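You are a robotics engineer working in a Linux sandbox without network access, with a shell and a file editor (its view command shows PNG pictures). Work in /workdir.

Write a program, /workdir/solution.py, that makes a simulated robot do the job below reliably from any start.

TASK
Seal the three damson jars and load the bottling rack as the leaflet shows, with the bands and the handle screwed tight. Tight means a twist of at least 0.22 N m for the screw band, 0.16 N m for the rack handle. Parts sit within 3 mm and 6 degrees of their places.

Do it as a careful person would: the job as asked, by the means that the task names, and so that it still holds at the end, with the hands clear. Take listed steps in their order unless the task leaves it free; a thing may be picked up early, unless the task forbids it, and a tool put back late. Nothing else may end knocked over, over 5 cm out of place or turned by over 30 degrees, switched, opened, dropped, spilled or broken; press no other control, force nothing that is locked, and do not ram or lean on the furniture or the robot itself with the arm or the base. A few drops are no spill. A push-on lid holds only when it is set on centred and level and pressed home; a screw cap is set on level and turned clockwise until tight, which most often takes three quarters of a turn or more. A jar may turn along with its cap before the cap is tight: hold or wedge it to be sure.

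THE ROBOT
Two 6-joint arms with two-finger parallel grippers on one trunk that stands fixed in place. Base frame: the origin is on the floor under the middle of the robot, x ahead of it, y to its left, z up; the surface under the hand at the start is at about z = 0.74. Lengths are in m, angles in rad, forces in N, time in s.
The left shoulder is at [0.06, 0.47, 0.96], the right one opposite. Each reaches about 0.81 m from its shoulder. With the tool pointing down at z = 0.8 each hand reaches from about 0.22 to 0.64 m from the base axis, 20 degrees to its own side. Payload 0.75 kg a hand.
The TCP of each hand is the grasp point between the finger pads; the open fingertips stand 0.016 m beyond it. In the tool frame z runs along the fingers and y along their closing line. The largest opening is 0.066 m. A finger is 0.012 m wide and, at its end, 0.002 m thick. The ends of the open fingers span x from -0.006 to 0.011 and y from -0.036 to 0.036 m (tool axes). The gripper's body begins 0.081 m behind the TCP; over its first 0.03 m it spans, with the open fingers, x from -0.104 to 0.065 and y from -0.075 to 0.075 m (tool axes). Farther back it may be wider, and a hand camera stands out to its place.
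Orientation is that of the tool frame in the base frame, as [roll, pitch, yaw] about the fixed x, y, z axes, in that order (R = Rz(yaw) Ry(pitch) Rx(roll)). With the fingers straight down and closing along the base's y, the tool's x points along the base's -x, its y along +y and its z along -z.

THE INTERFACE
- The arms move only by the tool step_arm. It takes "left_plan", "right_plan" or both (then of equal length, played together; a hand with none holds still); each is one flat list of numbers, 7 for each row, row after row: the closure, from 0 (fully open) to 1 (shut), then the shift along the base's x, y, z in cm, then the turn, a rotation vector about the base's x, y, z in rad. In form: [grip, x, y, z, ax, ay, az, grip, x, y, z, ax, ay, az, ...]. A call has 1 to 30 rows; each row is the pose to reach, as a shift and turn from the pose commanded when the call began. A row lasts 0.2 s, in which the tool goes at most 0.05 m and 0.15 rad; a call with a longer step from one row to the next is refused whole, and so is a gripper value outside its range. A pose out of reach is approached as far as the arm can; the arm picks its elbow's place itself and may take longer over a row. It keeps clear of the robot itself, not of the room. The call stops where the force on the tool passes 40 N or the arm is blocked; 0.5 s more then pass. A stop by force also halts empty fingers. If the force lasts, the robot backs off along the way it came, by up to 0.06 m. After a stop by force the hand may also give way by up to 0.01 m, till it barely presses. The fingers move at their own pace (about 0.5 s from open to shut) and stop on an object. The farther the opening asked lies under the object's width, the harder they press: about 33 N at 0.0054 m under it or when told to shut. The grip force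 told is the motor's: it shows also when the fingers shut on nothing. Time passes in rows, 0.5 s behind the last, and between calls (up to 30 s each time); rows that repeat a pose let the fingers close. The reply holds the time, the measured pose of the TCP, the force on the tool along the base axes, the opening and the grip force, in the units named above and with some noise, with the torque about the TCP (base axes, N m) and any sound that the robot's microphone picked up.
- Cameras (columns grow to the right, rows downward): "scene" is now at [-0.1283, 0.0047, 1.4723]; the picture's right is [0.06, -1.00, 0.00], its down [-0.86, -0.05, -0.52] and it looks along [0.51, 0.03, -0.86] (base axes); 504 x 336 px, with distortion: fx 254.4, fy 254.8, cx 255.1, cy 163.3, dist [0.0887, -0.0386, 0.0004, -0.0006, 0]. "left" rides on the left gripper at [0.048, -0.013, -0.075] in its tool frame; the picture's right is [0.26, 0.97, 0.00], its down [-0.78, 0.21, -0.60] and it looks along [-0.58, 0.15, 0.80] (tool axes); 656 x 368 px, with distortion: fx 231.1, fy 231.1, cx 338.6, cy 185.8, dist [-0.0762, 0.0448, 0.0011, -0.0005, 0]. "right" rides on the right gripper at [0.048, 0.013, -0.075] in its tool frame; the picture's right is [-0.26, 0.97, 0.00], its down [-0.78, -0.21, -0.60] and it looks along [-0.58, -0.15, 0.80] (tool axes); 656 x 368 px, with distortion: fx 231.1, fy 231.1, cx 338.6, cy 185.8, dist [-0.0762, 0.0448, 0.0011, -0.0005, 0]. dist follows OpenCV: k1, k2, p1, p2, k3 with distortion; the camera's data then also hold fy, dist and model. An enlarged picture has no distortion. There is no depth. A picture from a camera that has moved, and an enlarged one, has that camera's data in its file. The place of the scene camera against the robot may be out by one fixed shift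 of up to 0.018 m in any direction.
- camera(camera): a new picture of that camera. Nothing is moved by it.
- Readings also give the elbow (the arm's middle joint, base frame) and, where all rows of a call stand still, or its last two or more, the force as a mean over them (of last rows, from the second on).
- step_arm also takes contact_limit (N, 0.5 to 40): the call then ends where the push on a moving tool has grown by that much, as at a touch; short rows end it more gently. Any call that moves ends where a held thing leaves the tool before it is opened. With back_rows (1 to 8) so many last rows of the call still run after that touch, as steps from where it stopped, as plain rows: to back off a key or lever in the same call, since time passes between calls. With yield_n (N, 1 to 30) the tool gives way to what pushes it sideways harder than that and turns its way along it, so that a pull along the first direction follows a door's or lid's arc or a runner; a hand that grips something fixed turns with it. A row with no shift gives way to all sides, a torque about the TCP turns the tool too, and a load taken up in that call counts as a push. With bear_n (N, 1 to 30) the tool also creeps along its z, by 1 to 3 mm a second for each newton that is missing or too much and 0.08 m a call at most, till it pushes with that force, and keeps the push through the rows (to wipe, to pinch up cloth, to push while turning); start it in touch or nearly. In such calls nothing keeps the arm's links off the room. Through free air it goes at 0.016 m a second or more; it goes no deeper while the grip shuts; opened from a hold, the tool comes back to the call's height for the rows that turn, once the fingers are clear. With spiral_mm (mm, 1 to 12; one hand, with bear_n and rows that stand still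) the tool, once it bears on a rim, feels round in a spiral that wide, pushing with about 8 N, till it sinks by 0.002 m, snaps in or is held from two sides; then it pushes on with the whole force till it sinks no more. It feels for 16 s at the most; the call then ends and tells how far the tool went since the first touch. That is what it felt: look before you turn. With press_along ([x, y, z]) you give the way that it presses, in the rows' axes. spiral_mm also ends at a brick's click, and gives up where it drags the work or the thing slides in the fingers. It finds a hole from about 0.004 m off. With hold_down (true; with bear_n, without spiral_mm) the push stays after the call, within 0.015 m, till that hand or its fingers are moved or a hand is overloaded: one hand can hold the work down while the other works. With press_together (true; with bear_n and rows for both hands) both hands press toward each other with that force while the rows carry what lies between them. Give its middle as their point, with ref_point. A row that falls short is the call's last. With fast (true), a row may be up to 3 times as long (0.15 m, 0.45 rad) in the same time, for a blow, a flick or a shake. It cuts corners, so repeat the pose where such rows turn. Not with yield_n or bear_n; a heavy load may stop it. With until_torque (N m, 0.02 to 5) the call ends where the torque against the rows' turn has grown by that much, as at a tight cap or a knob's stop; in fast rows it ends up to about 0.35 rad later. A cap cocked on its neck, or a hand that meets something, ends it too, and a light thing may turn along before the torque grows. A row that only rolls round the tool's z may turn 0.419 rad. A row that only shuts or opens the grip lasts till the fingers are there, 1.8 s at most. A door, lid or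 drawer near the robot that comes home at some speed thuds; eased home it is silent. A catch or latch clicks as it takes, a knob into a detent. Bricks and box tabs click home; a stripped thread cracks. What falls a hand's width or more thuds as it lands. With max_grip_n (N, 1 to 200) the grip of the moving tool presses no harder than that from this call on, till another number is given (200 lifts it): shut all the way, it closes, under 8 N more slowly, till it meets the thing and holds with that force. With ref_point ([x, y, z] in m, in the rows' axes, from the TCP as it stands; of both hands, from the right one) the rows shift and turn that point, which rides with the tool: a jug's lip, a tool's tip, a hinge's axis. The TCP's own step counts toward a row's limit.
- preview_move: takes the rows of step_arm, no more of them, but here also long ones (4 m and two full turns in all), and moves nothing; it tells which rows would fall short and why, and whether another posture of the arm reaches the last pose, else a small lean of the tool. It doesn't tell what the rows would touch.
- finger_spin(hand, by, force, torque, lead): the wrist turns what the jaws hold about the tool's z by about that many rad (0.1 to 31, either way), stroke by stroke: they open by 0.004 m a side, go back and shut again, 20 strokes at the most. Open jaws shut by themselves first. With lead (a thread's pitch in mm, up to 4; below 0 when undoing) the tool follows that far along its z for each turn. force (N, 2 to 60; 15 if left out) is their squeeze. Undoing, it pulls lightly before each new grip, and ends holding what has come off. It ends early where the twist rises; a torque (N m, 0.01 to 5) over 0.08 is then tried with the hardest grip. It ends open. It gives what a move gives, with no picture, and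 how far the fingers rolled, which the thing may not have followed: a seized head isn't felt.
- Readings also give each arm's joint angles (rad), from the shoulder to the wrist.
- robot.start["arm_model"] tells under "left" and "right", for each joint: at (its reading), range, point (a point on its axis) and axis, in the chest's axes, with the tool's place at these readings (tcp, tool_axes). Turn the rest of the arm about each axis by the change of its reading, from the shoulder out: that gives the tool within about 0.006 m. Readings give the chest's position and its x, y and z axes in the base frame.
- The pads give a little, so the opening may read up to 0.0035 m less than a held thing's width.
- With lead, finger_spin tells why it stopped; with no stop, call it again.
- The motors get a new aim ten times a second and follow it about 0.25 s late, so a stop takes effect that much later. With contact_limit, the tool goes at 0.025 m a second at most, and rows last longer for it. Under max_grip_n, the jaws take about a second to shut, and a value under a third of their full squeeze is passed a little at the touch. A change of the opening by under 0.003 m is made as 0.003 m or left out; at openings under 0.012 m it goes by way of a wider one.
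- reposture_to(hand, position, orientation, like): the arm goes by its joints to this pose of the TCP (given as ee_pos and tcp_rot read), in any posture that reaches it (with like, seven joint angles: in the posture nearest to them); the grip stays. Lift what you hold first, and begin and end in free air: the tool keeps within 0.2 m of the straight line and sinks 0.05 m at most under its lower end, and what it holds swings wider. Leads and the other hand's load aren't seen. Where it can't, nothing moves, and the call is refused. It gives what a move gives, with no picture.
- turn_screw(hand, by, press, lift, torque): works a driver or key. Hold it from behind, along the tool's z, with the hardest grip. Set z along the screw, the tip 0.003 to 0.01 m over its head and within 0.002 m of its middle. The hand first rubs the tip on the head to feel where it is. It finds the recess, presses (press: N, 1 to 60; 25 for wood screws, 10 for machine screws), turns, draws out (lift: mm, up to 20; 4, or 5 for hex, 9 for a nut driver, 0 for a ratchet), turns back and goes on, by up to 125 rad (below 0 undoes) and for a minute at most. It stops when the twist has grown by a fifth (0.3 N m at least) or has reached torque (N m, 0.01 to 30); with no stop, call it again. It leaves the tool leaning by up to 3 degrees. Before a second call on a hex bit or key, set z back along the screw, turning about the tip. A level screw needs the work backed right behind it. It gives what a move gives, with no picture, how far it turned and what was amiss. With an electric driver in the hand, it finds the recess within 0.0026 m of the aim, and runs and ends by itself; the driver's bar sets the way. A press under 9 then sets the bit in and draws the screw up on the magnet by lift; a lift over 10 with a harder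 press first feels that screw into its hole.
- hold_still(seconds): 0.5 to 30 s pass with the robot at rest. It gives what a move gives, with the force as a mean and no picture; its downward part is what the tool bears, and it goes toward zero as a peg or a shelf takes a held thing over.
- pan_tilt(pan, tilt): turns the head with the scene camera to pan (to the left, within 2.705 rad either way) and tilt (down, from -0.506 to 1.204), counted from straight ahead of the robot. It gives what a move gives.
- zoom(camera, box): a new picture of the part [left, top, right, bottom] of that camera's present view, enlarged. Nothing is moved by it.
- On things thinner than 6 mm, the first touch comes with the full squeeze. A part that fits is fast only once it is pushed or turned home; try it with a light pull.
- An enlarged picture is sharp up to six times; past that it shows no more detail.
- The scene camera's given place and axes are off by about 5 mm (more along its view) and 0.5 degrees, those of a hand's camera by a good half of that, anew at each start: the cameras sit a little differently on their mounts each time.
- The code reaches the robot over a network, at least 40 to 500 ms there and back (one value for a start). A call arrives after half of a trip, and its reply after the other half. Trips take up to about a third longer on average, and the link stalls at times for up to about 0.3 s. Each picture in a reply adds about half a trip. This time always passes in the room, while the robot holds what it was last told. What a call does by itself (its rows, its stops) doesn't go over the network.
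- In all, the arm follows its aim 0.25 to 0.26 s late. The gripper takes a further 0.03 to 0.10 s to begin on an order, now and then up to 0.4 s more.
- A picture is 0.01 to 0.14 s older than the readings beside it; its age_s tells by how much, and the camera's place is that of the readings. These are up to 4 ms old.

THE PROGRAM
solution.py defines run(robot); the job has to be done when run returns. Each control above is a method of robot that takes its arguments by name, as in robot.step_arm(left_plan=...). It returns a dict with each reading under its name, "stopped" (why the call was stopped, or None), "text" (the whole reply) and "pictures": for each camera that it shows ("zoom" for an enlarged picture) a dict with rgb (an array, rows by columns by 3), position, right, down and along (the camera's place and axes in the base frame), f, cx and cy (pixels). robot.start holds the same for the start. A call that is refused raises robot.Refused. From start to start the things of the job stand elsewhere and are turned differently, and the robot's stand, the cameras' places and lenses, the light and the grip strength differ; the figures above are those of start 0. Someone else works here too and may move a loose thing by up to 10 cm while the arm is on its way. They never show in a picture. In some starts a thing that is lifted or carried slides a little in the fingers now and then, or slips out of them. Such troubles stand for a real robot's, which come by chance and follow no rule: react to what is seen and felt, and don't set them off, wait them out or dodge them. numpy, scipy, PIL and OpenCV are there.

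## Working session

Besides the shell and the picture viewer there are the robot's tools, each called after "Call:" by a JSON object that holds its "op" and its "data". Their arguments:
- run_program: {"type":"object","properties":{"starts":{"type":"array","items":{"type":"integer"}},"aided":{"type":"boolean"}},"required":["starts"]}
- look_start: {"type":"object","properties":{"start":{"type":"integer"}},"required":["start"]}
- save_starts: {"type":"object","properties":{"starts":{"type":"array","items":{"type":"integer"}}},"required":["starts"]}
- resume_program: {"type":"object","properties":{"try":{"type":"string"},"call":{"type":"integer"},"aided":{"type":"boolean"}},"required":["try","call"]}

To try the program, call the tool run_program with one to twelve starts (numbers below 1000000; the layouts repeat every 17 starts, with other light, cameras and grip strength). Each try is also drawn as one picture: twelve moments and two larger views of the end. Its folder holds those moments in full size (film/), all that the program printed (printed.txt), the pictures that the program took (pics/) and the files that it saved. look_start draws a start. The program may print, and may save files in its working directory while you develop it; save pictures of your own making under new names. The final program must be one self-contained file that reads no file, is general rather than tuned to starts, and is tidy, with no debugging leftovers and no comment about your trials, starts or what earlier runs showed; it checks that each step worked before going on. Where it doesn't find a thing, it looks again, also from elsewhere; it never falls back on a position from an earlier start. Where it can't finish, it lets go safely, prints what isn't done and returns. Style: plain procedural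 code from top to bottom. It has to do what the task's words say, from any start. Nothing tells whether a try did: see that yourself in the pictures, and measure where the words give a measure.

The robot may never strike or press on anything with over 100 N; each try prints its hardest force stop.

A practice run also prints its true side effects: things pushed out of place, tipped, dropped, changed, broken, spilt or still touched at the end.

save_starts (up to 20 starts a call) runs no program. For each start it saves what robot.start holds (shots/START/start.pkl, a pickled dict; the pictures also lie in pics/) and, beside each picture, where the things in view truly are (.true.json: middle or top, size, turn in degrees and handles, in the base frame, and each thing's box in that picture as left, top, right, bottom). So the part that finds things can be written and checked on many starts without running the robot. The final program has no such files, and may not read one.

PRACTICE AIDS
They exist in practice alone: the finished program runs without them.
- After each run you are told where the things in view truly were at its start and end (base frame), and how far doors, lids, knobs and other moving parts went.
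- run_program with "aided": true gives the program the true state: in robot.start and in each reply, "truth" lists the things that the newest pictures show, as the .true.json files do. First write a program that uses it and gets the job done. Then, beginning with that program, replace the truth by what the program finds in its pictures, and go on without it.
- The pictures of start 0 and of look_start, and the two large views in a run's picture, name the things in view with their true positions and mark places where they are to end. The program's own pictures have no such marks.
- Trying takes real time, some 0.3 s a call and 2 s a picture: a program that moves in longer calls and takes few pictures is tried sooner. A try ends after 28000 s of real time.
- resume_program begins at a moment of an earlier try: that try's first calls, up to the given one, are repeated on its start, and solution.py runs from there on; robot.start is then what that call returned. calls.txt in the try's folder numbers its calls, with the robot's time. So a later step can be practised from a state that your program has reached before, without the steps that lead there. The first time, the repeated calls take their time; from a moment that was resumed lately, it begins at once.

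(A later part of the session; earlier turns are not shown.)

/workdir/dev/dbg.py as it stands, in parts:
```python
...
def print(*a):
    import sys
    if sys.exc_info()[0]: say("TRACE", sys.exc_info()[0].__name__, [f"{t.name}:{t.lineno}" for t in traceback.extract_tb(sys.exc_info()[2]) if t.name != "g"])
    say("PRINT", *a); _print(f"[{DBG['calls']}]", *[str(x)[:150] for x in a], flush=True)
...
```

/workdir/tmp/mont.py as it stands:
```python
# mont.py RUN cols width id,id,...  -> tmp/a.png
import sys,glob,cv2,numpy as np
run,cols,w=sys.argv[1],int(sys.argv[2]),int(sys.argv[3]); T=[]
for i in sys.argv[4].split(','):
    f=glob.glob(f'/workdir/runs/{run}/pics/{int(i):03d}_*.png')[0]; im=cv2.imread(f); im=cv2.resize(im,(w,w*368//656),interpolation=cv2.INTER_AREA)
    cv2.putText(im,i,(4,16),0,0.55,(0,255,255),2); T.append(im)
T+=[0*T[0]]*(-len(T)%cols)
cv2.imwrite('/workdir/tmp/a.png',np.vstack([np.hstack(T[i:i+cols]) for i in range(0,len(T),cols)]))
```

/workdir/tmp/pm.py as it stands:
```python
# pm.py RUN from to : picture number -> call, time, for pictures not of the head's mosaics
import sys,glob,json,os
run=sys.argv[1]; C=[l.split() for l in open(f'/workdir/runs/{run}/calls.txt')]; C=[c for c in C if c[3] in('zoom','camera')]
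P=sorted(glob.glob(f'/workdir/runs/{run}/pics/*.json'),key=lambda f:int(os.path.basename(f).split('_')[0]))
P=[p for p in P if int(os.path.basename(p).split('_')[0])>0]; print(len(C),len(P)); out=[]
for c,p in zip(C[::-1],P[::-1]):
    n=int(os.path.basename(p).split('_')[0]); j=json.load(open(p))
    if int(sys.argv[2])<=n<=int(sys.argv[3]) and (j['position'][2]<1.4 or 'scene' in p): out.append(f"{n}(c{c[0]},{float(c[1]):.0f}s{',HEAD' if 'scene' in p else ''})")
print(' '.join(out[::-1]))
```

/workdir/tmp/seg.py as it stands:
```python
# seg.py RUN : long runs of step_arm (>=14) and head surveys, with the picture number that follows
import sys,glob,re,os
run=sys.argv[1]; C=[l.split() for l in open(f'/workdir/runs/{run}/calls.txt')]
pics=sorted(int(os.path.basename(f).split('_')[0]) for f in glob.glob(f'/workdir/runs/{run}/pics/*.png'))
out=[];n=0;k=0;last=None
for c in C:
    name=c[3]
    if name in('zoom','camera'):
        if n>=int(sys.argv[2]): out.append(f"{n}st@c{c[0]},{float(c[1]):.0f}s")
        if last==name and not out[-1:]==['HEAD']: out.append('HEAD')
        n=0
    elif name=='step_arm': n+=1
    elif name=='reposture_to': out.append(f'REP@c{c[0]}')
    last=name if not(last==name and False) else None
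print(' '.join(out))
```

```bash
cd /workdir && cat src/i_hands.py src/k_main.py
```

```text
# ---------------------------------------------------------------- taking and setting down

SQUEEZE = {"ring": 12, "lid": 25}
LEAST_FIT = {"jar": 0.33, "ring": 0.45, "lid": 0.45, "band": 0.45, "held band": 0.63, "handle": 0.55, "thermometer": 0.42,
             "rack": 0.55}


def covers_of(part):
    """All parts but this one, where they now are."""
    return [(other["kind"], compose(tool_pose(other["hand"]), other["grip"]) if other.get("hand") else other["pose"])
            for other in WORLD["parts"] if other is not part]


def best_of(fits):
    return max(fits, key=lambda fit: fit["good"])


def refit(view, part, search, spread, reach=0.001, sway=0.0):
    """Find a part again near where it is thought to be; tells whether it is there.

    With sway (rad), it is also tried leaning by that much. A jar shows many rims, and its fit may settle on the wrong ones.
    """
    kind, pose, covers = part["kind"], part["pose"], covers_of(part)
    fit = align([view], [(kind, pose)], spread, search, covers, reach)
    if kind == "jar" and search > 0.003 and fit["good"] < 0.5:
        starts = [shifted(pose, d) for d in lattice(0, 0, [-2, 2, 4])]
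        fit = best_of([fit] + [align([view], [(kind, start)], spread, search, covers) for start in starts])
        starts = [shifted(fit["pose"], d) for d in lattice(*3 * [[-2.5, 0, 2.5]])]
        fit = best_of(align([view], [(kind, start)], [0.002] * 6, 0.0, covers) for start in starts)
    if sway and fit["good"] < 0.8:
        leaning = polish([view], kind, pose, search, sway, covers)
        fit = leaning if leaning["good"] > fit["good"] + 0.1 and leaning["count"] > 0.6 * fit["count"] else fit
    if fit["good"] < LEAST_FIT[kind] or fit["count"] < 40:
        return False
    part["pose"] = plumbed(kind, fit["pose"])
    return True


def see_rack(view):
    """Find the rack again, and with it all that it holds; tells whether it is seen."""
    rack = WORLD["rack"]
    before, rack["pose"] = rack["pose"], levelled(rack["pose"])
    if refit(view, rack, 0.012, [0.004, 0.004, 0.0015, 0.004, 0.004, 0.02], 0.0007):
        move_rack(rack["pose"])
        return True
    rack["pose"] = before
    return False


def in_sight(hand, q, kind, pose, near, reach=0.05):
    """The share of a part's edges within reach of a point that a hand's camera would see at readings q."""
    arm = ARM[hand]
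    view = dict(arm["lens"], pose=camera_pose(hand, q), tool=tool_pose(hand, q))
    mask_fingers(view, arm["width"])
    held = [(arm["held"]["kind"], compose(view["tool"], arm["held"]["grip"]))] if arm["held"] else []
    covers = [other for other in others_than() if other[1] is not pose]
    every, (P, pixels, _) = seen_edges(view, kind, pose)[0], seen_edges(view, kind, pose, held + covers)
    seen = P[in_view(view, pixels, 12)]
    return (np.linalg.norm(seen - near, axis=1) < reach).sum() / ((np.linalg.norm(every - near, axis=1) < reach).sum() + 1)


def look_from(hand, tool, rises, part, near, reach=0.05):
    """Take the tool over a pose, by one of the rises, to where its camera has the best view of a part near a point."""
    spheres, choices, steps = tool_spheres(hand), [], np.linspace(-1.2e3, 1.2e3, 7) * reach
    for offset in lattice(steps, steps, 1e3 * np.array(rises)):
        q = joints_for(hand, shifted(tool, offset), 0.02)
        room = gap(arm_spheres(hand, q, spheres), (), 0.016) if q is not None and norm(offset[:2]) < 1.3 * reach else 0
        if room > 0.008:
            steep = unit(camera_pose(hand, q)[0] - near)[2]
            choices.append((in_sight(hand, q, part["kind"], part["pose"], near, reach) + 0.5 * min(steep, 0.85)
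                            - 0.1 * norm(offset) / reach - 0.05 * posture_cost(q) + 15 * room, q))
    if not choices:
        raise no_room(f"the {hand} arm cannot get over the {part['kind']}")
    travel(hand, max(choices, key=lambda choice: choice[0])[1])


def stance(hand, pose, grip, skip, rise=0.02):
    tool = best_stance(hand, pose, grip, skip, rise)[1]
    if tool is None:
        raise no_room(f"the {hand} hand has no room there")
    return tool


def facing(pose, grip, tool):
    """The tool pose for this grip on a part that is turned most nearly like tool."""
    R = pose[1].T @ tool[1] @ grip["pose"][1]
    return tool_at(pose, grip, np.arctan2(R[1, 0] - R[0, 1], R[0, 0] + R[1, 1]))


def holds(hand, grip):
    """Whether the jaws have stopped at the width of this grip."""
    return max(0.0015, grip["width"] - 0.005) < ARM[hand]["width"] < grip["width"] + 0.003


def close_in(hand, tool, pad):
    """Bring the open jaws straight in from close by; gives how far off they end, in units of what is to be expected."""
    settle(hand, shifted(tool, 0.02 * way_out(tool)), pad, [0.0015, 0.0015, 0.003, 0.03], 3)
    glide(hand, shifted(tool, 0.002 * UP), 0.005, free=False)
    return settle(hand, tool, pad, [0.0015, 0.0015, 0.001, 0.03], 5)


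def reach_round(hand, part, grip, tool):
    """Look at a part from close by and bring the open jaws round it, the tool being turned about like tool."""
    kind = part["kind"]
    sway = 0.06 if kind in TILTS or part["pose"][1][2, 2] < 0.998 else 0.01
    spread = [0.01, 0.01, 0.004 if part.get("done") else 0.002, sway, sway, sway]
    park(OTHER[hand])
    set_jaws(hand, grip["opening"])
    for tolerance in (4, 8):
        for distance, search in ((0.06, 0.02), (0.022, 0.004)):
            q = joints_for(hand, shifted(tool, distance * way_out(tool)))
            travel(hand, reachable(hand, shifted(tool, 0.035 * way_out(tool))) if q is None else q)
            if not refit(hand_view(hand, surroundings(kind, part["pose"], search + 0.003)), part, search, spread):
                forget(part)
                raise RuntimeError(f"the {kind} is not where it was")
            tool = facing(part["pose"], grip, tool)
        if close_in(hand, tool, grip["pad"]) < tolerance:
            return
        glide(hand, shifted(tool, 0.03 * way_out(tool)), 0.007, free=False)
    raise RuntimeError(f"the fingers do not get round the {kind}")


def grasp(hand, part, grip, tool, force):
    """Shut the jaws on a part; gives the tool's pose just before they shut. The grip counts as a mishap till all is well."""
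    WORLD["mishaps"].append((part["kind"], hand, grip["number"]))
    reach_round(hand, part, grip, tool)
    tool = tool_pose(hand)
    set_jaws(hand, 0, force)
    if not holds(hand, grip):
        raise RuntimeError(f"the jaws have missed the {part['kind']}")
    return tool


def lift(hand):
    """Raise the held part straight up till it is free of what it was in or round."""
    arm = ARM[hand]
    kind, pose = arm["held"]["kind"], compose(tool_pose(hand), arm["held"]["grip"])
    points = np.vstack([carried(other[1], part_spheres(other[0])) for other in others_than()])[:, :3]
    near = points[np.linalg.norm((points - middle(kind, pose))[:, :2], axis=1) < RADIUS[kind] + 0.005]
    height = max(0.04, near[:, 2].max(initial=0) - TABLE - headroom(carried(pose, part_spheres(kind))) + 0.015)
    drive(hand, [raised(hand, arm["q"], z) for z in np.r_[0.003, 0.008, np.arange(0.015, height, 0.012), height]])


def take(hand, part, grip):
    """Grip a part; the jaws have centred it between them."""
    arm, kind = ARM[hand], part["kind"]
    tool = grasp(hand, part, grip, stance(hand, part["pose"], grip, [part]), SQUEEZE.get(kind, 200))
    p, R = compose(invert(tool), part["pose"])
    centre = p + R[:, 2] * ((grip["pad"] - p) @ R[:, 2])
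    square = swing(R[:, 2], R[:, 2] * [1, 0, 1])
    part["grip"] = centre * [1, 0, 1] + grip["pose"][0] * [0, 1, 0] + square @ (p - centre), square @ R
    part["hold"], part["hand"], arm["held"], arm["weight"] = grip, hand, part, WEIGHT[kind]


def see_foot(view):
    """Learn from a close picture of a long part's foot how it has swung between the fingers."""
    part = ARM[view["hand"]]["held"]
    kind, pose, covers = part["kind"], compose(view["tool"], part["grip"]), covers_of(part)
    pad = view["tool"][0] + view["tool"][1] @ part["hold"]["pad"]
    fit = refine(lambda motion: [(view, None) + seen_edges(view, kind, moved(pose, pad, motion), covers)],
                 pad, [0.0001] * 3 + [0.01] * 3, np.zeros(6), 0.0008)
    part["grip"] = compose(invert(view["tool"]), moved(pose, pad, fit["motion"]))


def see_held(view):
    """Learn how the held part has slid, and swung about the jaws' closing line; tells whether it is seen."""
    part, (p, R) = ARM[view["hand"]]["held"], view["tool"]
    kind, pose, covers = part["kind"].replace("band", "held band"), compose(view["tool"], part["grip"]), covers_of(part)
    if kind == "jar":
        best = align([view], [(kind, pose)], [0.001] * 3 + [0.02] * 3, 0.0, covers)
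    else:
        best = {"good": -1.0}
        for swung in (0.0, 0.15, -0.15, 0.3, -0.3, 0.45, -0.45):
            trial = moved(pose, p + R @ part["hold"]["pad"], np.r_[0, 0, 0, swung * R[:, 1]])
            fit = align([view], [(kind, trial)], [0.003] * 3 + [0.06] * 3, 0.007, covers, 0.002)
            best = fit if fit["good"] > best["good"] + 0.07 else best
            if best["good"] > max(0.65, LEAST_FIT[kind] + 0.07):
                break
    seen = best["good"] > LEAST_FIT[kind] and best["count"] >= 40
    part["pose"] = best["pose"] if seen else pose
    part["grip"] = compose(invert(view["tool"]), part["pose"])
    return seen


def check_grip(hand, points=(), needed=True):
    """See how the part lies in the fingers, in a picture that also shows the points; gives that picture."""
    part = ARM[hand]["held"]
    view = hand_view(hand, np.vstack([surroundings(part["kind"], compose(tool_pose(hand), part["grip"]), 0.01), *points]))
    if not holds(hand, part["hold"]):
        raise RuntimeError(f"the {part['kind']} has slipped")
    if not see_held(view) and needed and part["kind"] != "jar":
        raise RuntimeError(f"the {part['kind']} is not in the fingers as it was")
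    return view


def tool_for(hand, pose, like, skip):
    """The tool pose, turned about like this one if it can be, that brings the held part to a pose; or None."""
    part = ARM[hand]["held"]
    grip = dict(part["hold"], pose=part["grip"])
    tool = facing(pose, grip, like)
    if joints_for(hand, tool, 0.01) is not None and angle(tool[1][:, 2], like[1][:, 2]) < 0.15:
        return tool
    return best_stance(hand, pose, grip, skip)[1]


def height_over(hand, pose):
    return compose(tool_pose(hand), ARM[hand]["held"]["grip"])[0][2] - pose[0][2]


def let_go(hand, opening):
    """Stop pressing, open the jaws and draw them away."""
    arm, tool = ARM[hand], tool_pose(hand)
    if arm["held"]:
        arm["held"].update(pose=compose(tool, arm["held"]["grip"]), hand=None)
    arm["held"], arm["weight"] = None, 0.0
    drive(hand, [arm["q"]], free=False)
    set_jaws(hand, opening)
    glide(hand, shifted(tool, 0.035 * way_out(tool)), 0.007)


def way_down(hand, tool):
    """How far the tool can sink till the held part meets the table or the gripper's body comes close to it."""
    part, body = ARM[hand]["held"], hand_spheres(MAX_OPENING)
    return min(headroom(carried(compose(tool, part["grip"]), part_spheres(part["kind"]))),
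               headroom(carried(tool, body[body[:, 3] > 0])) - 0.003)


def release(hand):
    """Lower the held part the last bit on to the table, let go and see how it has come to rest."""
    part, tool = ARM[hand]["held"], tool_pose(hand)
    glide(hand, shifted(tool, -(way_down(hand, tool) + 0.001) * UP), 0.002, free=False)
    let_go(hand, part["hold"]["opening"])
    view = hand_view(hand, surroundings(part["kind"], part["pose"], 0.02))
    if not refit(view, part, 0.006, [0.005] * 3 + [0.08] * 3) and not inspect(part):
        forget(part)
        raise RuntimeError(f"the {part['kind']} has not stayed where it was put")


def put_down(hand, pose):
    """Lay the held part on the table."""
    part = ARM[hand]["held"]
    tool = stance(hand, pose, part["hold"], [part])
    travel(hand, raised(hand, reachable(hand, tool), 0.05))
    check_grip(hand, needed=False)
    tool = tool_for(hand, pose, tool, [part]) or tool
    glide(hand, shifted(tool, (0.008 - way_down(hand, tool)) * UP))
    release(hand)


def draw_in(hand):
    """Draw a part that is too heavy to lift at this reach towards the shoulder and leave it there; tells whether it did."""
    arm, tool, spheres, ways = ARM[hand], tool_pose(hand), tool_spheres(hand), []

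    def strain(q):
        return max(EASY_LOAD, shoulder_load(hand, q, arm["weight"]))

    if strain(arm["q"]) < HARD_LOAD:
        return False
    room = min(0.008, gap(arm_spheres(hand, arm["q"], spheres)) - 0.0005)
    for veer in (0.0, 0.3, -0.3, 0.6, -0.6, 0.9, -0.9):
        way, inward = [arm["q"]], rz(veer) @ unit((SHOULDER[hand] - tool[0]) * [1, 1, 0])
        while strain(way[-1]) > EASY_LOAD and len(way) < 60:
            q = joints_for(hand, shifted(tool, 0.002 * len(way) * inward + 0.004 * UP))
            if q is None or gap(arm_spheres(hand, q, spheres)) < room:
                break
            way.append(q)
        ways.append(way)
    way = min(ways, key=lambda way: strain(way[-1]))
    if len(way) < 10:
        return False
    drive(hand, way[1:], free=False)
    release(hand)
    return True


def back_off():
    """After something went wrong: get the hands clear, keeping hold of what is still in them."""
    for hand, arm in ARM.items():
        if arm["held"] and not holds(hand, arm["held"]["hold"]):
            forget(arm["held"])
            arm["held"], arm["weight"] = None, 0.0
        if not arm["held"] and arm["closure"] == 1:
            set_jaws(hand, arm["width"] + 0.012)
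        if arm["lost"]:
            recover_command(hand)
        height = tool_pose(hand)[0][2] - TABLE
        if arm["held"] and height < 0.26:
            lift(hand)
        elif height < 0.2:
            drive(hand, [raised(hand, arm["q"], z) for z in (0.01, 0.025, 0.045)])


# ---------------------------------------------------------------- the job

MOST_FAILURES = 10


def empty_hands():
    """Put down what the hands hold; where a grip leaves no room for that, the part is let go just over the table."""
    for hand, arm in ARM.items():
        part = arm["held"]
        if part:
            poses = [(shifted(pose, z * UP), 1e3 * z) for pose in resting_poses(part) for z in (0.0, 0.012, 0.024)]
            put_down(hand, min(poses, key=lambda pair: best_stance(hand, pair[0], part["hold"], [part])[0] + pair[1])[0])


def untightened(kind):
    """The parts of this kind that are in their places but still have to be screwed tight."""
    return [part for part in WORLD["parts"] if part["kind"] == kind in TIGHT and part.get("done") and not part.get("tight")]


def make_move(kind):
    """Bring a part of this kind, or one that is in its way, one move further."""
    part, (hand, number), goal = next_move(kind)
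    take(hand, part, grips(part["kind"])[number])
    if not draw_in(hand):
        lift(hand)
        (put_in if isinstance(goal, int) else put_down)(hand, goal)
    WORLD["mishaps"].pop()


def take_stock(kind, wary):
    """Empty the hands and see where everything is, parts of this kind in the rack included."""
    back_off()
    empty_hands()
    if "head error" not in WORLD:
        get_bearings()
    adopt(survey(wary), kind)
    search_table(wary)


def load(kind):
    """Put all parts of a kind in their places; after a failure, look at everything anew and go on."""
    failures, in_doubt = 0, missing(kind)
    for _ in range(50):
        if not untightened(kind) and not open_places(kind):
            return
        try:
            if in_doubt:
                take_stock(kind, "table" in WORLD)
                in_doubt = False
            if untightened(kind):
                screw(untightened(kind)[0])
            elif open_places(kind):
                make_move(kind)
            WORLD["grazing"] = 0.0
        except Exception as trouble:
            failures, in_doubt = failures + 1, True
            if failures > MOST_FAILURES:
                raise
            print(f"Trying again: {trouble}.")
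    raise RuntimeError(f"the {kind} does not get to its place")


def finish_safely():
    """Put down what is still held and take the hands out of the way."""
    for _ in range(4):
        try:
            back_off()
            empty_hands()
            for hand in SIDE:
                park(hand)
            return
        except Exception as trouble:
            print(f"While clearing up: {trouble}.")


def run(robot):
    to_do = list(STEPS)
    try:
        start_arms(robot)
        order("pan_tilt", pan=0.08, tilt=0.9)
        while to_do:
            load(to_do[0])
            to_do.pop(0)
        twists = [f"{part['kind']} {part['twist']:.2f}" for part in WORLD["parts"] if part.get("tight")]
        print(f"The rack is loaded. Twists felt (N m): {', '.join(twists)}.")
    except Exception as trouble:
        print(f"Giving up: {trouble}. Not done: {', '.join(to_do)}.")
    finish_safely()
```

```bash
cd /workdir && cat src/d_motion.py
```

```text
# ---------------------------------------------------------------- moving the arms

WORLD = {"parts": [], "boxes": {}, "mishaps": [], "wrenched": set(), "strictness": 1.0, "grazing": 0.0}
# The joints are springs with friction: N m per rad, and the sag and half dead band in rad (per m of gravity lever).
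STIFFNESS = np.array([43.0, 265.0, 227.0, 10.6, 37.1, 10.4])
SAG = np.array([0.0, 0.076, 0.04, 0.45, 0.45, 0.0])
DEAD_BAND = np.array([0.002, 0.008, 0.0065, 0.003, 0.0045, 0.003])
BAND_PER_SAG = np.array([0.0, 0.53, 0.4, 0.0, 0.0, 0.0])
SHOULDER_LAG = 0.075  # further behind its command than this, the shoulder has no torque left to lift the arm
EASY_LOAD, HARD_LOAD = 0.032, 0.035  # the shoulder's sag at which it lifts with ease, and at which it may not lift at all
JOINT_SCATTER = np.array([0.0013, 0.0018, 0.0027, 0.0025, 0.0025, 0.0022])
FAR_OFF = np.array([0.025] * 3 + [0.12] * 3)  # m and rad by which a free tool never misses its goal
NO_PUSH = np.zeros(6)


def read_pose(reply, hand):
    return np.array(reply[hand + "_ee_pos"]), Rotation.from_euler("xyz", reply[hand + "_tcp_rot"]).as_matrix()


def take_readings(reply):
    """Note the jaws' openings and the joint angles; these come in coarse steps, so the tool's pose refines them."""
    for hand, arm in ARM.items():
        if hand + "_ee_pos" in reply:
            rough, weights = np.delete(reply[hand + "_joint angles"], 2), np.array([6, 6, 6, 0.6, 0.6, 0.6])
            (p, R), (p0, R0) = read_pose(reply, hand), forward(hand, rough)
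            J, miss = weights[:, None] * jacobian(hand, rough), weights * np.r_[p - p0, turn_of(R @ R0.T)]
            arm["q"] = rough + np.linalg.solve(J.T @ J + np.eye(6), J.T @ miss)
            arm["width"] = reply[hand + "_gripper_width"]


def order(name, **arguments):
    try:
        reply = getattr(WORLD["robot"], name)(**arguments)
    except WORLD["robot"].Refused as refusal:
        raise RuntimeError(f"{name} was refused: {refusal}") from None
    take_readings(reply)
    return reply


def press(force):
    """The push (force and torque) of a tool that presses down with this force."""
    return np.r_[-force * UP, 0, 0, 0]


def jacobian(hand, q, point=(0.0, 0.0, 0.0)):
    """How a point of the tool shifts, and the tool turns, with each joint."""
    p, R, axes, points = chain(hand, q)
    return np.vstack([np.cross(axes, p + R @ point - points).T, axes.T])


def aim_for(hand, q, way, push=NO_PUSH):
    """The command that leaves the readings at q, each joint coming its way (1, -1, 0), while the tool exerts push."""
    arm = ARM[hand]
    sag = SAG * gravity_levers(q) - jacobian(hand, q).T @ (push + np.r_[0, 0, arm["weight"], 0, 0, 0]) / STIFFNESS
    return q - sag - arm["sag"] + way * (DEAD_BAND + BAND_PER_SAG * np.abs(sag) + arm["band"])


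def shoulder_load(hand, q, weight):
    """How far (rad) the shoulder sags under the arm and a weight (N) in the hand."""
    return SAG[1] * gravity_levers(q)[1] + weight * norm((forward(hand, q)[0] - SHOULDER[hand])[:2]) / STIFFNESS[1]


def send(hand, aims, **options):
    """Command joint angles one after the other, a row each; steps too long for a row are divided."""
    arm, poses, last = ARM[hand], [], ARM[hand]["aim"]
    for aim in aims:
        a, b = forward(hand, last), forward(hand, aim)
        n = int(max(norm(b[0] - a[0]) / 0.042, norm(turn_of(b[1] @ a[1].T)) / 0.135)) + 1
        poses += [last + (aim - last) * (i + 1) / n for i in range(n)]
        last = aim
    while poses:
        start, plan = forward(hand, arm["aim"]), []
        for aim in poses[:30]:
            p, R = forward(hand, aim)
            plan += [arm["closure"], *(100 * (p - start[0])), *turn_of(R @ start[1].T)]
        reply = order("step_arm", **{hand + "_plan": [float(x) for x in plan]}, **options)
        arm["aim"], poses = poses[:30][-1], poses[30:]
        trouble = reply["stopped"] or any("out of reach" in key for key in reply)
        if trouble:
            arm["aim"], arm["lost"] = aim_for(hand, arm["q"], 0), True
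            raise RuntimeError(f"the {hand} arm was stopped: {reply['stopped'] or 'out of reach'}")
    return reply


def recover_command(hand):
    """After a stop the arm's command is not known; give it an absolute one where it stands."""
    arm = ARM[hand]
    aim = aim_for(hand, np.clip(arm["q"], JOINT_MIN, JOINT_MAX), 0)
    p, R = forward(hand, aim)
    order("reposture_to", hand=hand, position=p.tolist(), orientation=Rotation.from_matrix(R).as_euler("xyz").tolist(),
          like=np.insert(aim, 2, 0.0).tolist())
    arm["aim"], arm["lost"] = aim, False


def drive(hand, path, push=NO_PUSH, free=True, **options):
    """Lead the readings through the joint angles of path. In free air, the miss teaches the arm's sag and friction."""
    arm = ARM[hand]
    at, way, run, aims = arm["q"].copy(), np.zeros(6), np.zeros(6), []
    for q in path:
        step = np.where(np.abs(q - at) > 0.0005, q - at, 0)
        run = np.where(step * run < 0, 0, run) + step
        way = np.sign(run)
        if not aims:
            aims.append(aim_for(hand, at, 0.8 * way, push))
        spare = SHOULDER_LAG - (at - aim_for(hand, at, -1, push))[1]
        rows = int(max(0.0, -step[1]) / max(0.006, 1.4 * spare)) + 1
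        aims += [aim_for(hand, at + step * (i + 1) / rows, way, push) for i in range(rows)]
        at = at + step
    reply = send(hand, aims + [aims[-1], aim_for(hand, at, 0, push)], **options)
    if free and (np.abs(jacobian(hand, at) @ (arm["q"] - at)) > FAR_OFF).any():
        arm["lost"] = True
        raise RuntimeError(f"the {hand} arm has not got where it was sent")
    if free:
        miss = np.clip(arm["q"] - at, -0.01, 0.01) * (np.abs(run) > 0.004)
        arm["sag"] = np.clip(arm["sag"] + 0.2 * miss, -0.015, 0.015)
        arm["band"] = np.clip(arm["band"] - 0.1 * way * miss, -0.5 * DEAD_BAND, DEAD_BAND)
    return reply


def reachable(hand, pose):
    """Joint angles for a pose; where that is just out of reach, the tool leans a little, its wrist towards the shoulder."""
    hinge = unit(cross(pose[1][:, 2], pose[0] - SHOULDER[hand]))
    for lean in (0.0, 0.012, 0.025, 0.04, 0.06, 0.09):
        q = joints_for(hand, (pose[0], turn(lean * hinge) @ pose[1]), -OVERRUN)
        if q is not None:
            return q
    raise RuntimeError(f"the {hand} arm cannot reach there")


def between(a, b, share):
    """The pose this share of the way from a to b."""
    return a[0] + share * (b[0] - a[0]), turn(share * turn_of(b[1] @ a[1].T)) @ a[1]


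def line_to(hand, pose, step):
    """Joint angles along the straight way from the fingers' present pose."""
    start = tool_pose(hand)
    n = int(max(norm(pose[0] - start[0]) / step, norm(turn_of(pose[1] @ start[1].T)) / 0.1)) + 1
    path = [joints_for(hand, between(start, pose, (i + 1) / n)) for i in range(n - 1)]
    return [q for q in path if q is not None] + [reachable(hand, pose)]


def glide(hand, pose, step=0.012, **options):
    return drive(hand, line_to(hand, pose, step), **options)


def settle(hand, pose, point, slack, tries=6, up=UP):
    """Bring a point of the tool to within slack (m along x, y and up, and rad) of its place in pose.

    Every joint that moves adds its own scatter, so each try moves those that give it the best chance.
    """
    goal, scale = pose[0] + pose[1] @ point, np.diag(1 / np.r_[slack, slack[3], 3 * slack[3]])
    scale[:2, 2] = -up[:2] / slack[:2]
    for attempt in range(tries + 1):
        q, now = ARM[hand]["q"], tool_pose(hand)
        miss = scale @ np.r_[goal - now[0] - now[1] @ point, turn_of(pose[1] @ now[1].T)]
        if norm(miss) < 1 + 0.7 * attempt / tries or attempt == tries:
            return norm(miss)
        J, choices = scale @ jacobian(hand, q, point), []
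        for pick in range(1, 64):
            used = np.array([pick >> j & 1 for j in range(6)], bool)
            step = np.zeros(6)
            step[used] = np.linalg.solve(J[:, used].T @ J[:, used] + 100 * np.eye(used.sum()), J[:, used].T @ miss)
            rest, spread = miss - J @ step, (J * used * JOINT_SCATTER ** 2) @ J.T + 0.3 * np.eye(6)
            choices.append((rest @ np.linalg.solve(spread, rest) + np.linalg.slogdet(spread)[1], step))
        drive(hand, [q + min(choices, key=lambda choice: choice[0])[1]])


def set_jaws(hand, width, force=200):
    """Open the jaws to a width, or with width 0 shut them with no more than this force; gives the opening."""
    ARM[hand]["closure"] = float(np.clip(1 - width / MAX_OPENING, 0, 1))
    send(hand, [ARM[hand]["aim"]] * (3 if width else 5), max_grip_n=force)
    return ARM[hand]["width"]


def start_arms(robot):
    WORLD["robot"] = robot
    for hand in SIDE:
        lens = read_view(robot.start["pictures"][hand])
        mount = compose(invert(read_pose(robot.start, hand)), lens["pose"])
        ARM[hand] = {"lens": lens, "mount": mount, "fingers": invert(mount), "errors": np.zeros(24), "closure": 0.0,
                     "sag": np.zeros(6), "band": np.zeros(6), "weight": 0.0, "lost": True, "held": None}
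    take_readings(robot.start)
    for hand in SIDE:
        recover_command(hand)
```

```bash
cd /workdir && python3 tmp/seg.py 049_start220 12; echo; python3 tmp/seg.py 049_start221 12
```

```text
REP@c1 REP@c2 HEAD 12st@c148,327s 16st@c198,432s 12st@c223,481s 12st@c250,535s 22st@c377,802s 20st@c400,855s 13st@c416,888s REP@c459 43st@c463,984s HEAD 20st@c504,1055s 20st@c527,1108s 13st@c543,1141s 17st@c563,1174s 21st@c616,1299s 22st@c641,1356s 16st@c660,1402s 32st@c695,1462s 21st@c744,1570s 21st@c768,1624s 14st@c785,1662s REP@c823 37st@c826,1737s HEAD

REP@c1 REP@c2 HEAD 13st@c192,404s 13st@c240,503s 12st@c375,809s 23st@c458,979s 21st@c482,1034s 14st@c499,1067s REP@c537 38st@c541,1148s HEAD 22st@c671,1398s 20st@c694,1451s 16st@c713,1496s 30st@c746,1553s 22st@c797,1665s 21st@c821,1720s 16st@c840,1759s 12st@c855,1784s HEAD
```

```bash
cd /workdir && for s in 220 221; do python3 - <<E
C=[l.split() for l in open('/workdir/runs/049_start$s/calls.txt')]
k=0
out=[]
for c in C:
    if c[3] in('zoom','camera'): k+=1
    n=int(c[0])
    if (410<=n<=470 or 780<=n<=835) if $s==220 else (495<=n<=545 or 835<=n<=885): out.append(f"{n}:{float(c[1]):.0f}:{c[3][:2]}"+(f"#{k}" if c[3] in('zoom','camera') else ''))
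print(' '.join(out)); print()
E
done; ls runs/049_start220/pics | head -12; python3 tmp/pm.py 049_start220 100 260
```

```text
410:875:st 411:876:st 412:878:st 413:880:st 414:886:st 415:888:st 416:888:zo#120 417:890:st 418:890:zo#121 419:892:st 420:894:st 421:896:st 422:898:st 423:900:st 424:902:st 425:903:st 426:905:st 427:907:st 428:909:st 429:910:st 430:912:st 431:914:st 432:916:st 433:917:st 434:919:st 435:921:st 436:923:st 437:925:st 438:927:st 439:930:st 440:932:st 441:934:st 442:936:st 443:938:st 444:940:st 445:943:st 446:945:st 447:948:st 448:950:st 449:953:st 450:955:st 451:957:st 452:960:st 453:963:st 454:965:st 455:968:st 456:970:st 457:972:st 458:973:st 459:974:re 460:976:st 461:983:st 462:984:st 463:984:ca#122 464:984:zo#123 465:985:zo#124 466:985:zo#125 467:985:zo#126 468:986:zo#127 469:986:zo#128 470:986:zo#129 780:1647:st 781:1649:st 782:1651:st 783:1656:st 784:1662:st 785:1662:zo#172 786:1664:st 787:1664:zo#173 788:1666:st 789:1668:st 790:1670:st 791:1672:st 792:1674:st 793:1675:st 794:1677:st 795:1679:st 796:1680:st 797:1682:st 798:1684:st 799:1686:st 800:1688:st 801:1690:st 802:1691:st 803:1693:st 804:1695:st 805:1697:st 806:1698:st 807:1700:st 808:1702:st 809:1704:st 810:1706:st 811:1707:st 812:1709:st 813:1711:st 814:1713:st 815:1716:st 816:1718:st 817:1720:st 818:1722:st 819:1724:st 820:1726:st 821:1728:st 822:1730:st 823:1731:re 824:1733:st 825:1737:st 826:1737:ca#174 827:1737:zo#175 828:1738:zo#176 829:1738:zo#177 830:1738:zo#178 831:1739:zo#179 832:1739:zo#180 833:1740:zo#181 834:1740:zo#182 835:1740:zo#183

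495:1058:st 496:1060:st 497:1064:st 498:1067:st 499:1067:zo#139 500:1069:st 501:1069:zo#140 502:1072:st 503:1073:st 504:1075:st 505:1076:st 506:1078:st 507:1080:st 508:1082:st 509:1084:st 510:1086:st 511:1088:st 512:1089:st 513:1091:st 514:1093:st 515:1094:st 516:1096:st 517:1098:st 518:1100:st 519:1102:st 520:1104:st 521:1106:st 522:1108:st 523:1110:st 524:1112:st 525:1114:st 526:1116:st 527:1117:st 528:1119:st 529:1122:st 530:1124:st 531:1126:st 532:1128:st 533:1130:st 534:1132:st 535:1135:st 536:1136:st 537:1137:re 538:1139:st 539:1146:st 540:1148:st 541:1148:ca#141 542:1148:zo#142 543:1149:zo#143 544:1149:zo#144 545:1150:zo#145 835:1746:st 836:1747:st 837:1750:st 838:1754:st 839:1758:st 840:1759:zo#217 841:1761:st 842:1761:zo#218 843:1763:st 844:1765:st 845:1768:st 846:1769:st 847:1771:st 848:1772:st 849:1774:st 850:1776:st 851:1778:st 852:1780:st 853:1781:st 854:1784:st 855:1784:zo#219 856:1787:st 857:1793:st 858:1793:ca#220 859:1793:zo#221 860:1794:zo#222 861:1794:zo#223 862:1794:zo#224 863:1795:zo#225 864:1795:zo#226 865:1795:zo#227 866:1796:zo#228 867:1796:zo#229 868:1796:zo#230 869:1797:zo#231 870:1797:zo#232 871:1798:zo#233 872:1798:zo#234 873:1798:zo#235 874:1799:zo#236 875:1799:zo#237 876:1800:zo#238 877:1809:st 878:1809:zo#239 879:1816:st 880:1816:zo#240 881:1824:st 882:1825:st 883:1825:zo#241 884:1829:st 885:1829:zo#242

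000_left.json
000_left.png
000_right.json
000_right.png
000_scene.json
000_scene.png
007_scene.json
007_scene.png
008_zoom.json
008_zoom.png
009_zoom.json
009_zoom.png
439 439
109(c91,166s) 113(c94,176s) 117(c97,205s) 119(c99,210s) 124(c103,236s) 126(c105,238s) 133(c111,250s) 135(c113,253s) 144(c121,269s) 148(c124,284s) 150(c126,288s) 158(c133,303s) 160(c135,306s) 175(c148,327s) 178(c151,340s) 180(c153,342s) 187(c159,354s) 189(c161,357s) 198(c169,371s) 203(c173,387s) 205(c175,389s) 211(c181,405s) 230(c198,432s) 233(c201,442s) 235(c203,444s) 243(c210,460s) 257(c223,481s) 260(c226,489s)
```

```bash
cd /workdir && python3 tmp/pm.py 049_start220 440 1100; echo; python3 tmp/pm.py 049_start221 540 1200
```

```text
439 439
444(c400,855s) 446(c402,857s) 461(c416,888s) 463(c418,890s) 510(c463,984s,HEAD) 528(c481,1002s) 530(c483,1004s) 552(c504,1055s) 554(c506,1057s) 576(c527,1108s) 578(c529,1111s) 592(c543,1141s) 594(c545,1143s) 613(c563,1174s) 617(c567,1187s) 619(c569,1189s) 626(c576,1206s) 634(c583,1217s) 638(c587,1223s) 643(c592,1244s) 645(c594,1246s) 668(c616,1299s) 670(c618,1301s) 694(c641,1356s) 696(c643,1359s) 713(c660,1402s) 715(c662,1404s) 749(c695,1462s) 752(c698,1472s) 754(c700,1475s) 761(c707,1490s) 768(c713,1501s) 772(c717,1507s) 775(c720,1516s) 777(c722,1518s) 800(c744,1570s) 802(c746,1572s) 824(c768,1624s) 826(c770,1626s) 842(c785,1662s) 844(c787,1664s) 883(c826,1737s,HEAD) 901(c844,1755s) 904(c847,1764s,HEAD) 921(c864,1777s) 924(c867,1787s) 926(c869,1789s) 938(c881,1812s) 941(c884,1822s) 943(c886,1824s) 952(c895,1841s) 955(c898,1847s) 957(c900,1849s) 969(c911,1869s) 972(c914,1875s) 974(c916,1877s) 984(c926,1896s) 987(c929,1906s) 989(c931,1908s) 997(c939,1928s) 1003(c945,1941s) 1005(c947,1944s) 1007(c949,1948s) 1011(c952,1956s,HEAD) 1028(c969,1967s) 1030(c971,1972s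) 1033(c974,1980s) 1035(c976,1984s) 1038(c979,1989s) 1040(c981,1993s) 1043(c984,2001s) 1045(c986,2005s) 1048(c989,2012s) 1050(c991,2016s) 1053(c994,2026s) 1055(c996,2030s) 1057(c998,2036s,HEAD) 1074(c1015,2049s) 1076(c1017,2053s) 1078(c1019,2058s) 1080(c1021,2063s) 1083(c1024,2071s) 1085(c1026,2076s) 1088(c1029,2081s) 1090(c1031,2085s) 1093(c1034,2093s) 1095(c1036,2097s) 1098(c1039,2104s) 1100(c1041,2108s)

515 515
546(c499,1067s) 548(c501,1069s) 589(c541,1148s,HEAD) 610(c562,1169s) 614(c566,1182s,HEAD) 634(c586,1196s) 636(c588,1201s) 639(c591,1209s) 641(c593,1214s) 644(c596,1219s) 646(c598,1223s) 649(c601,1231s) 651(c603,1237s) 655(c606,1244s) 657(c608,1248s) 660(c611,1259s) 662(c613,1264s) 666(c617,1278s) 668(c619,1280s) 676(c627,1298s) 686(c636,1313s) 690(c640,1319s) 696(c646,1342s) 698(c648,1344s) 722(c671,1398s) 724(c673,1400s) 745(c694,1451s) 747(c696,1454s) 765(c713,1496s) 767(c715,1499s) 799(c746,1553s) 802(c749,1563s) 804(c751,1565s) 812(c759,1583s) 818(c765,1593s) 822(c769,1599s) 825(c772,1609s) 827(c774,1611s) 851(c797,1665s) 853(c799,1667s) 876(c821,1720s) 878(c823,1722s) 895(c840,1759s) 897(c842,1761s) 910(c855,1784s) 914(c858,1793s,HEAD) 934(c878,1809s) 936(c880,1816s) 939(c883,1825s) 941(c885,1829s) 944(c888,1837s) 946(c890,1842s) 949(c893,1848s) 951(c895,1852s) 954(c898,1860s) 957(c901,1872s) 959(c903,1879s) 964(c907,1891s) 967(c910,1898s) 969(c912,1902s) 972(c915,1913s) 974(c917,1918s) 976(c919,1924s,HEAD) 996(c939,1941s) 998(c941,1948s) 1000(c943,1956s) 1002(c945,1960s) 1005(c948,1968s) 1007(c950,1973s) 1010(c953,1979s) 1012(c955,1983s) 1015(c958,1991s) 1018(c961,2003s) 1020(c963,2010s) 1024(c967,2023s) 1028(c970,2030s) 1030(c972,2034s) 1033(c975,2044s) 1035(c977,2050s) 1037(c979,2057s,HEAD) 1057(c999,2074s) 1059(c1001,2080s) 1061(c1003,2089s) 1063(c1005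,2093s) 1066(c1008,2101s) 1068(c1010,2106s) 1071(c1013,2112s) 1073(c1015,2116s) 1076(c1018,2124s) 1079(c1021,2136s) 1081(c1023,2143s) 1083(c1025,2150s) 1085(c1027,2155s) 1087(c1029,2164s) 1090(c1031,2171s) 1094(c1035,2183s) 1097(c1038,2190s) 1099(c1040,2194s) 1102(c1043,2204s) 1104(c1045,2209s) 1106(c1047,2215s,HEAD) 1126(c1067,2232s) 1128(c1069,2239s) 1130(c1071,2247s) 1132(c1073,2251s) 1135(c1076,2259s) 1137(c1078,2264s) 1140(c1081,2270s) 1142(c1083,2274s) 1145(c1086,2282s) 1148(c1089,2294s) 1150(c1091,2301s) 1152(c1093,2307s) 1154(c1095,2313s) 1156(c1097,2321s) 1158(c1099,2328s) 1163(c1103,2340s) 1166(c1106,2347s) 1168(c1108,2351s) 1171(c1111,2362s) 1173(c1113,2367s) 1175(c1115,2374s,HEAD) 1195(c1135,2390s) 1197(c1137,2397s) 1200(c1140,2406s)
```

```bash
cd /workdir && python3 tmp/mont.py 049_start220 3 500 461,463,528,530,842,844,901,924,926,938,941,952 && cp tmp/a.png tmp/b.png && python3 tmp/mont.py 049_start221 3 500 546,548,610,634,636,639,641,644,895,897,910,934
```

```text
(no output)
```

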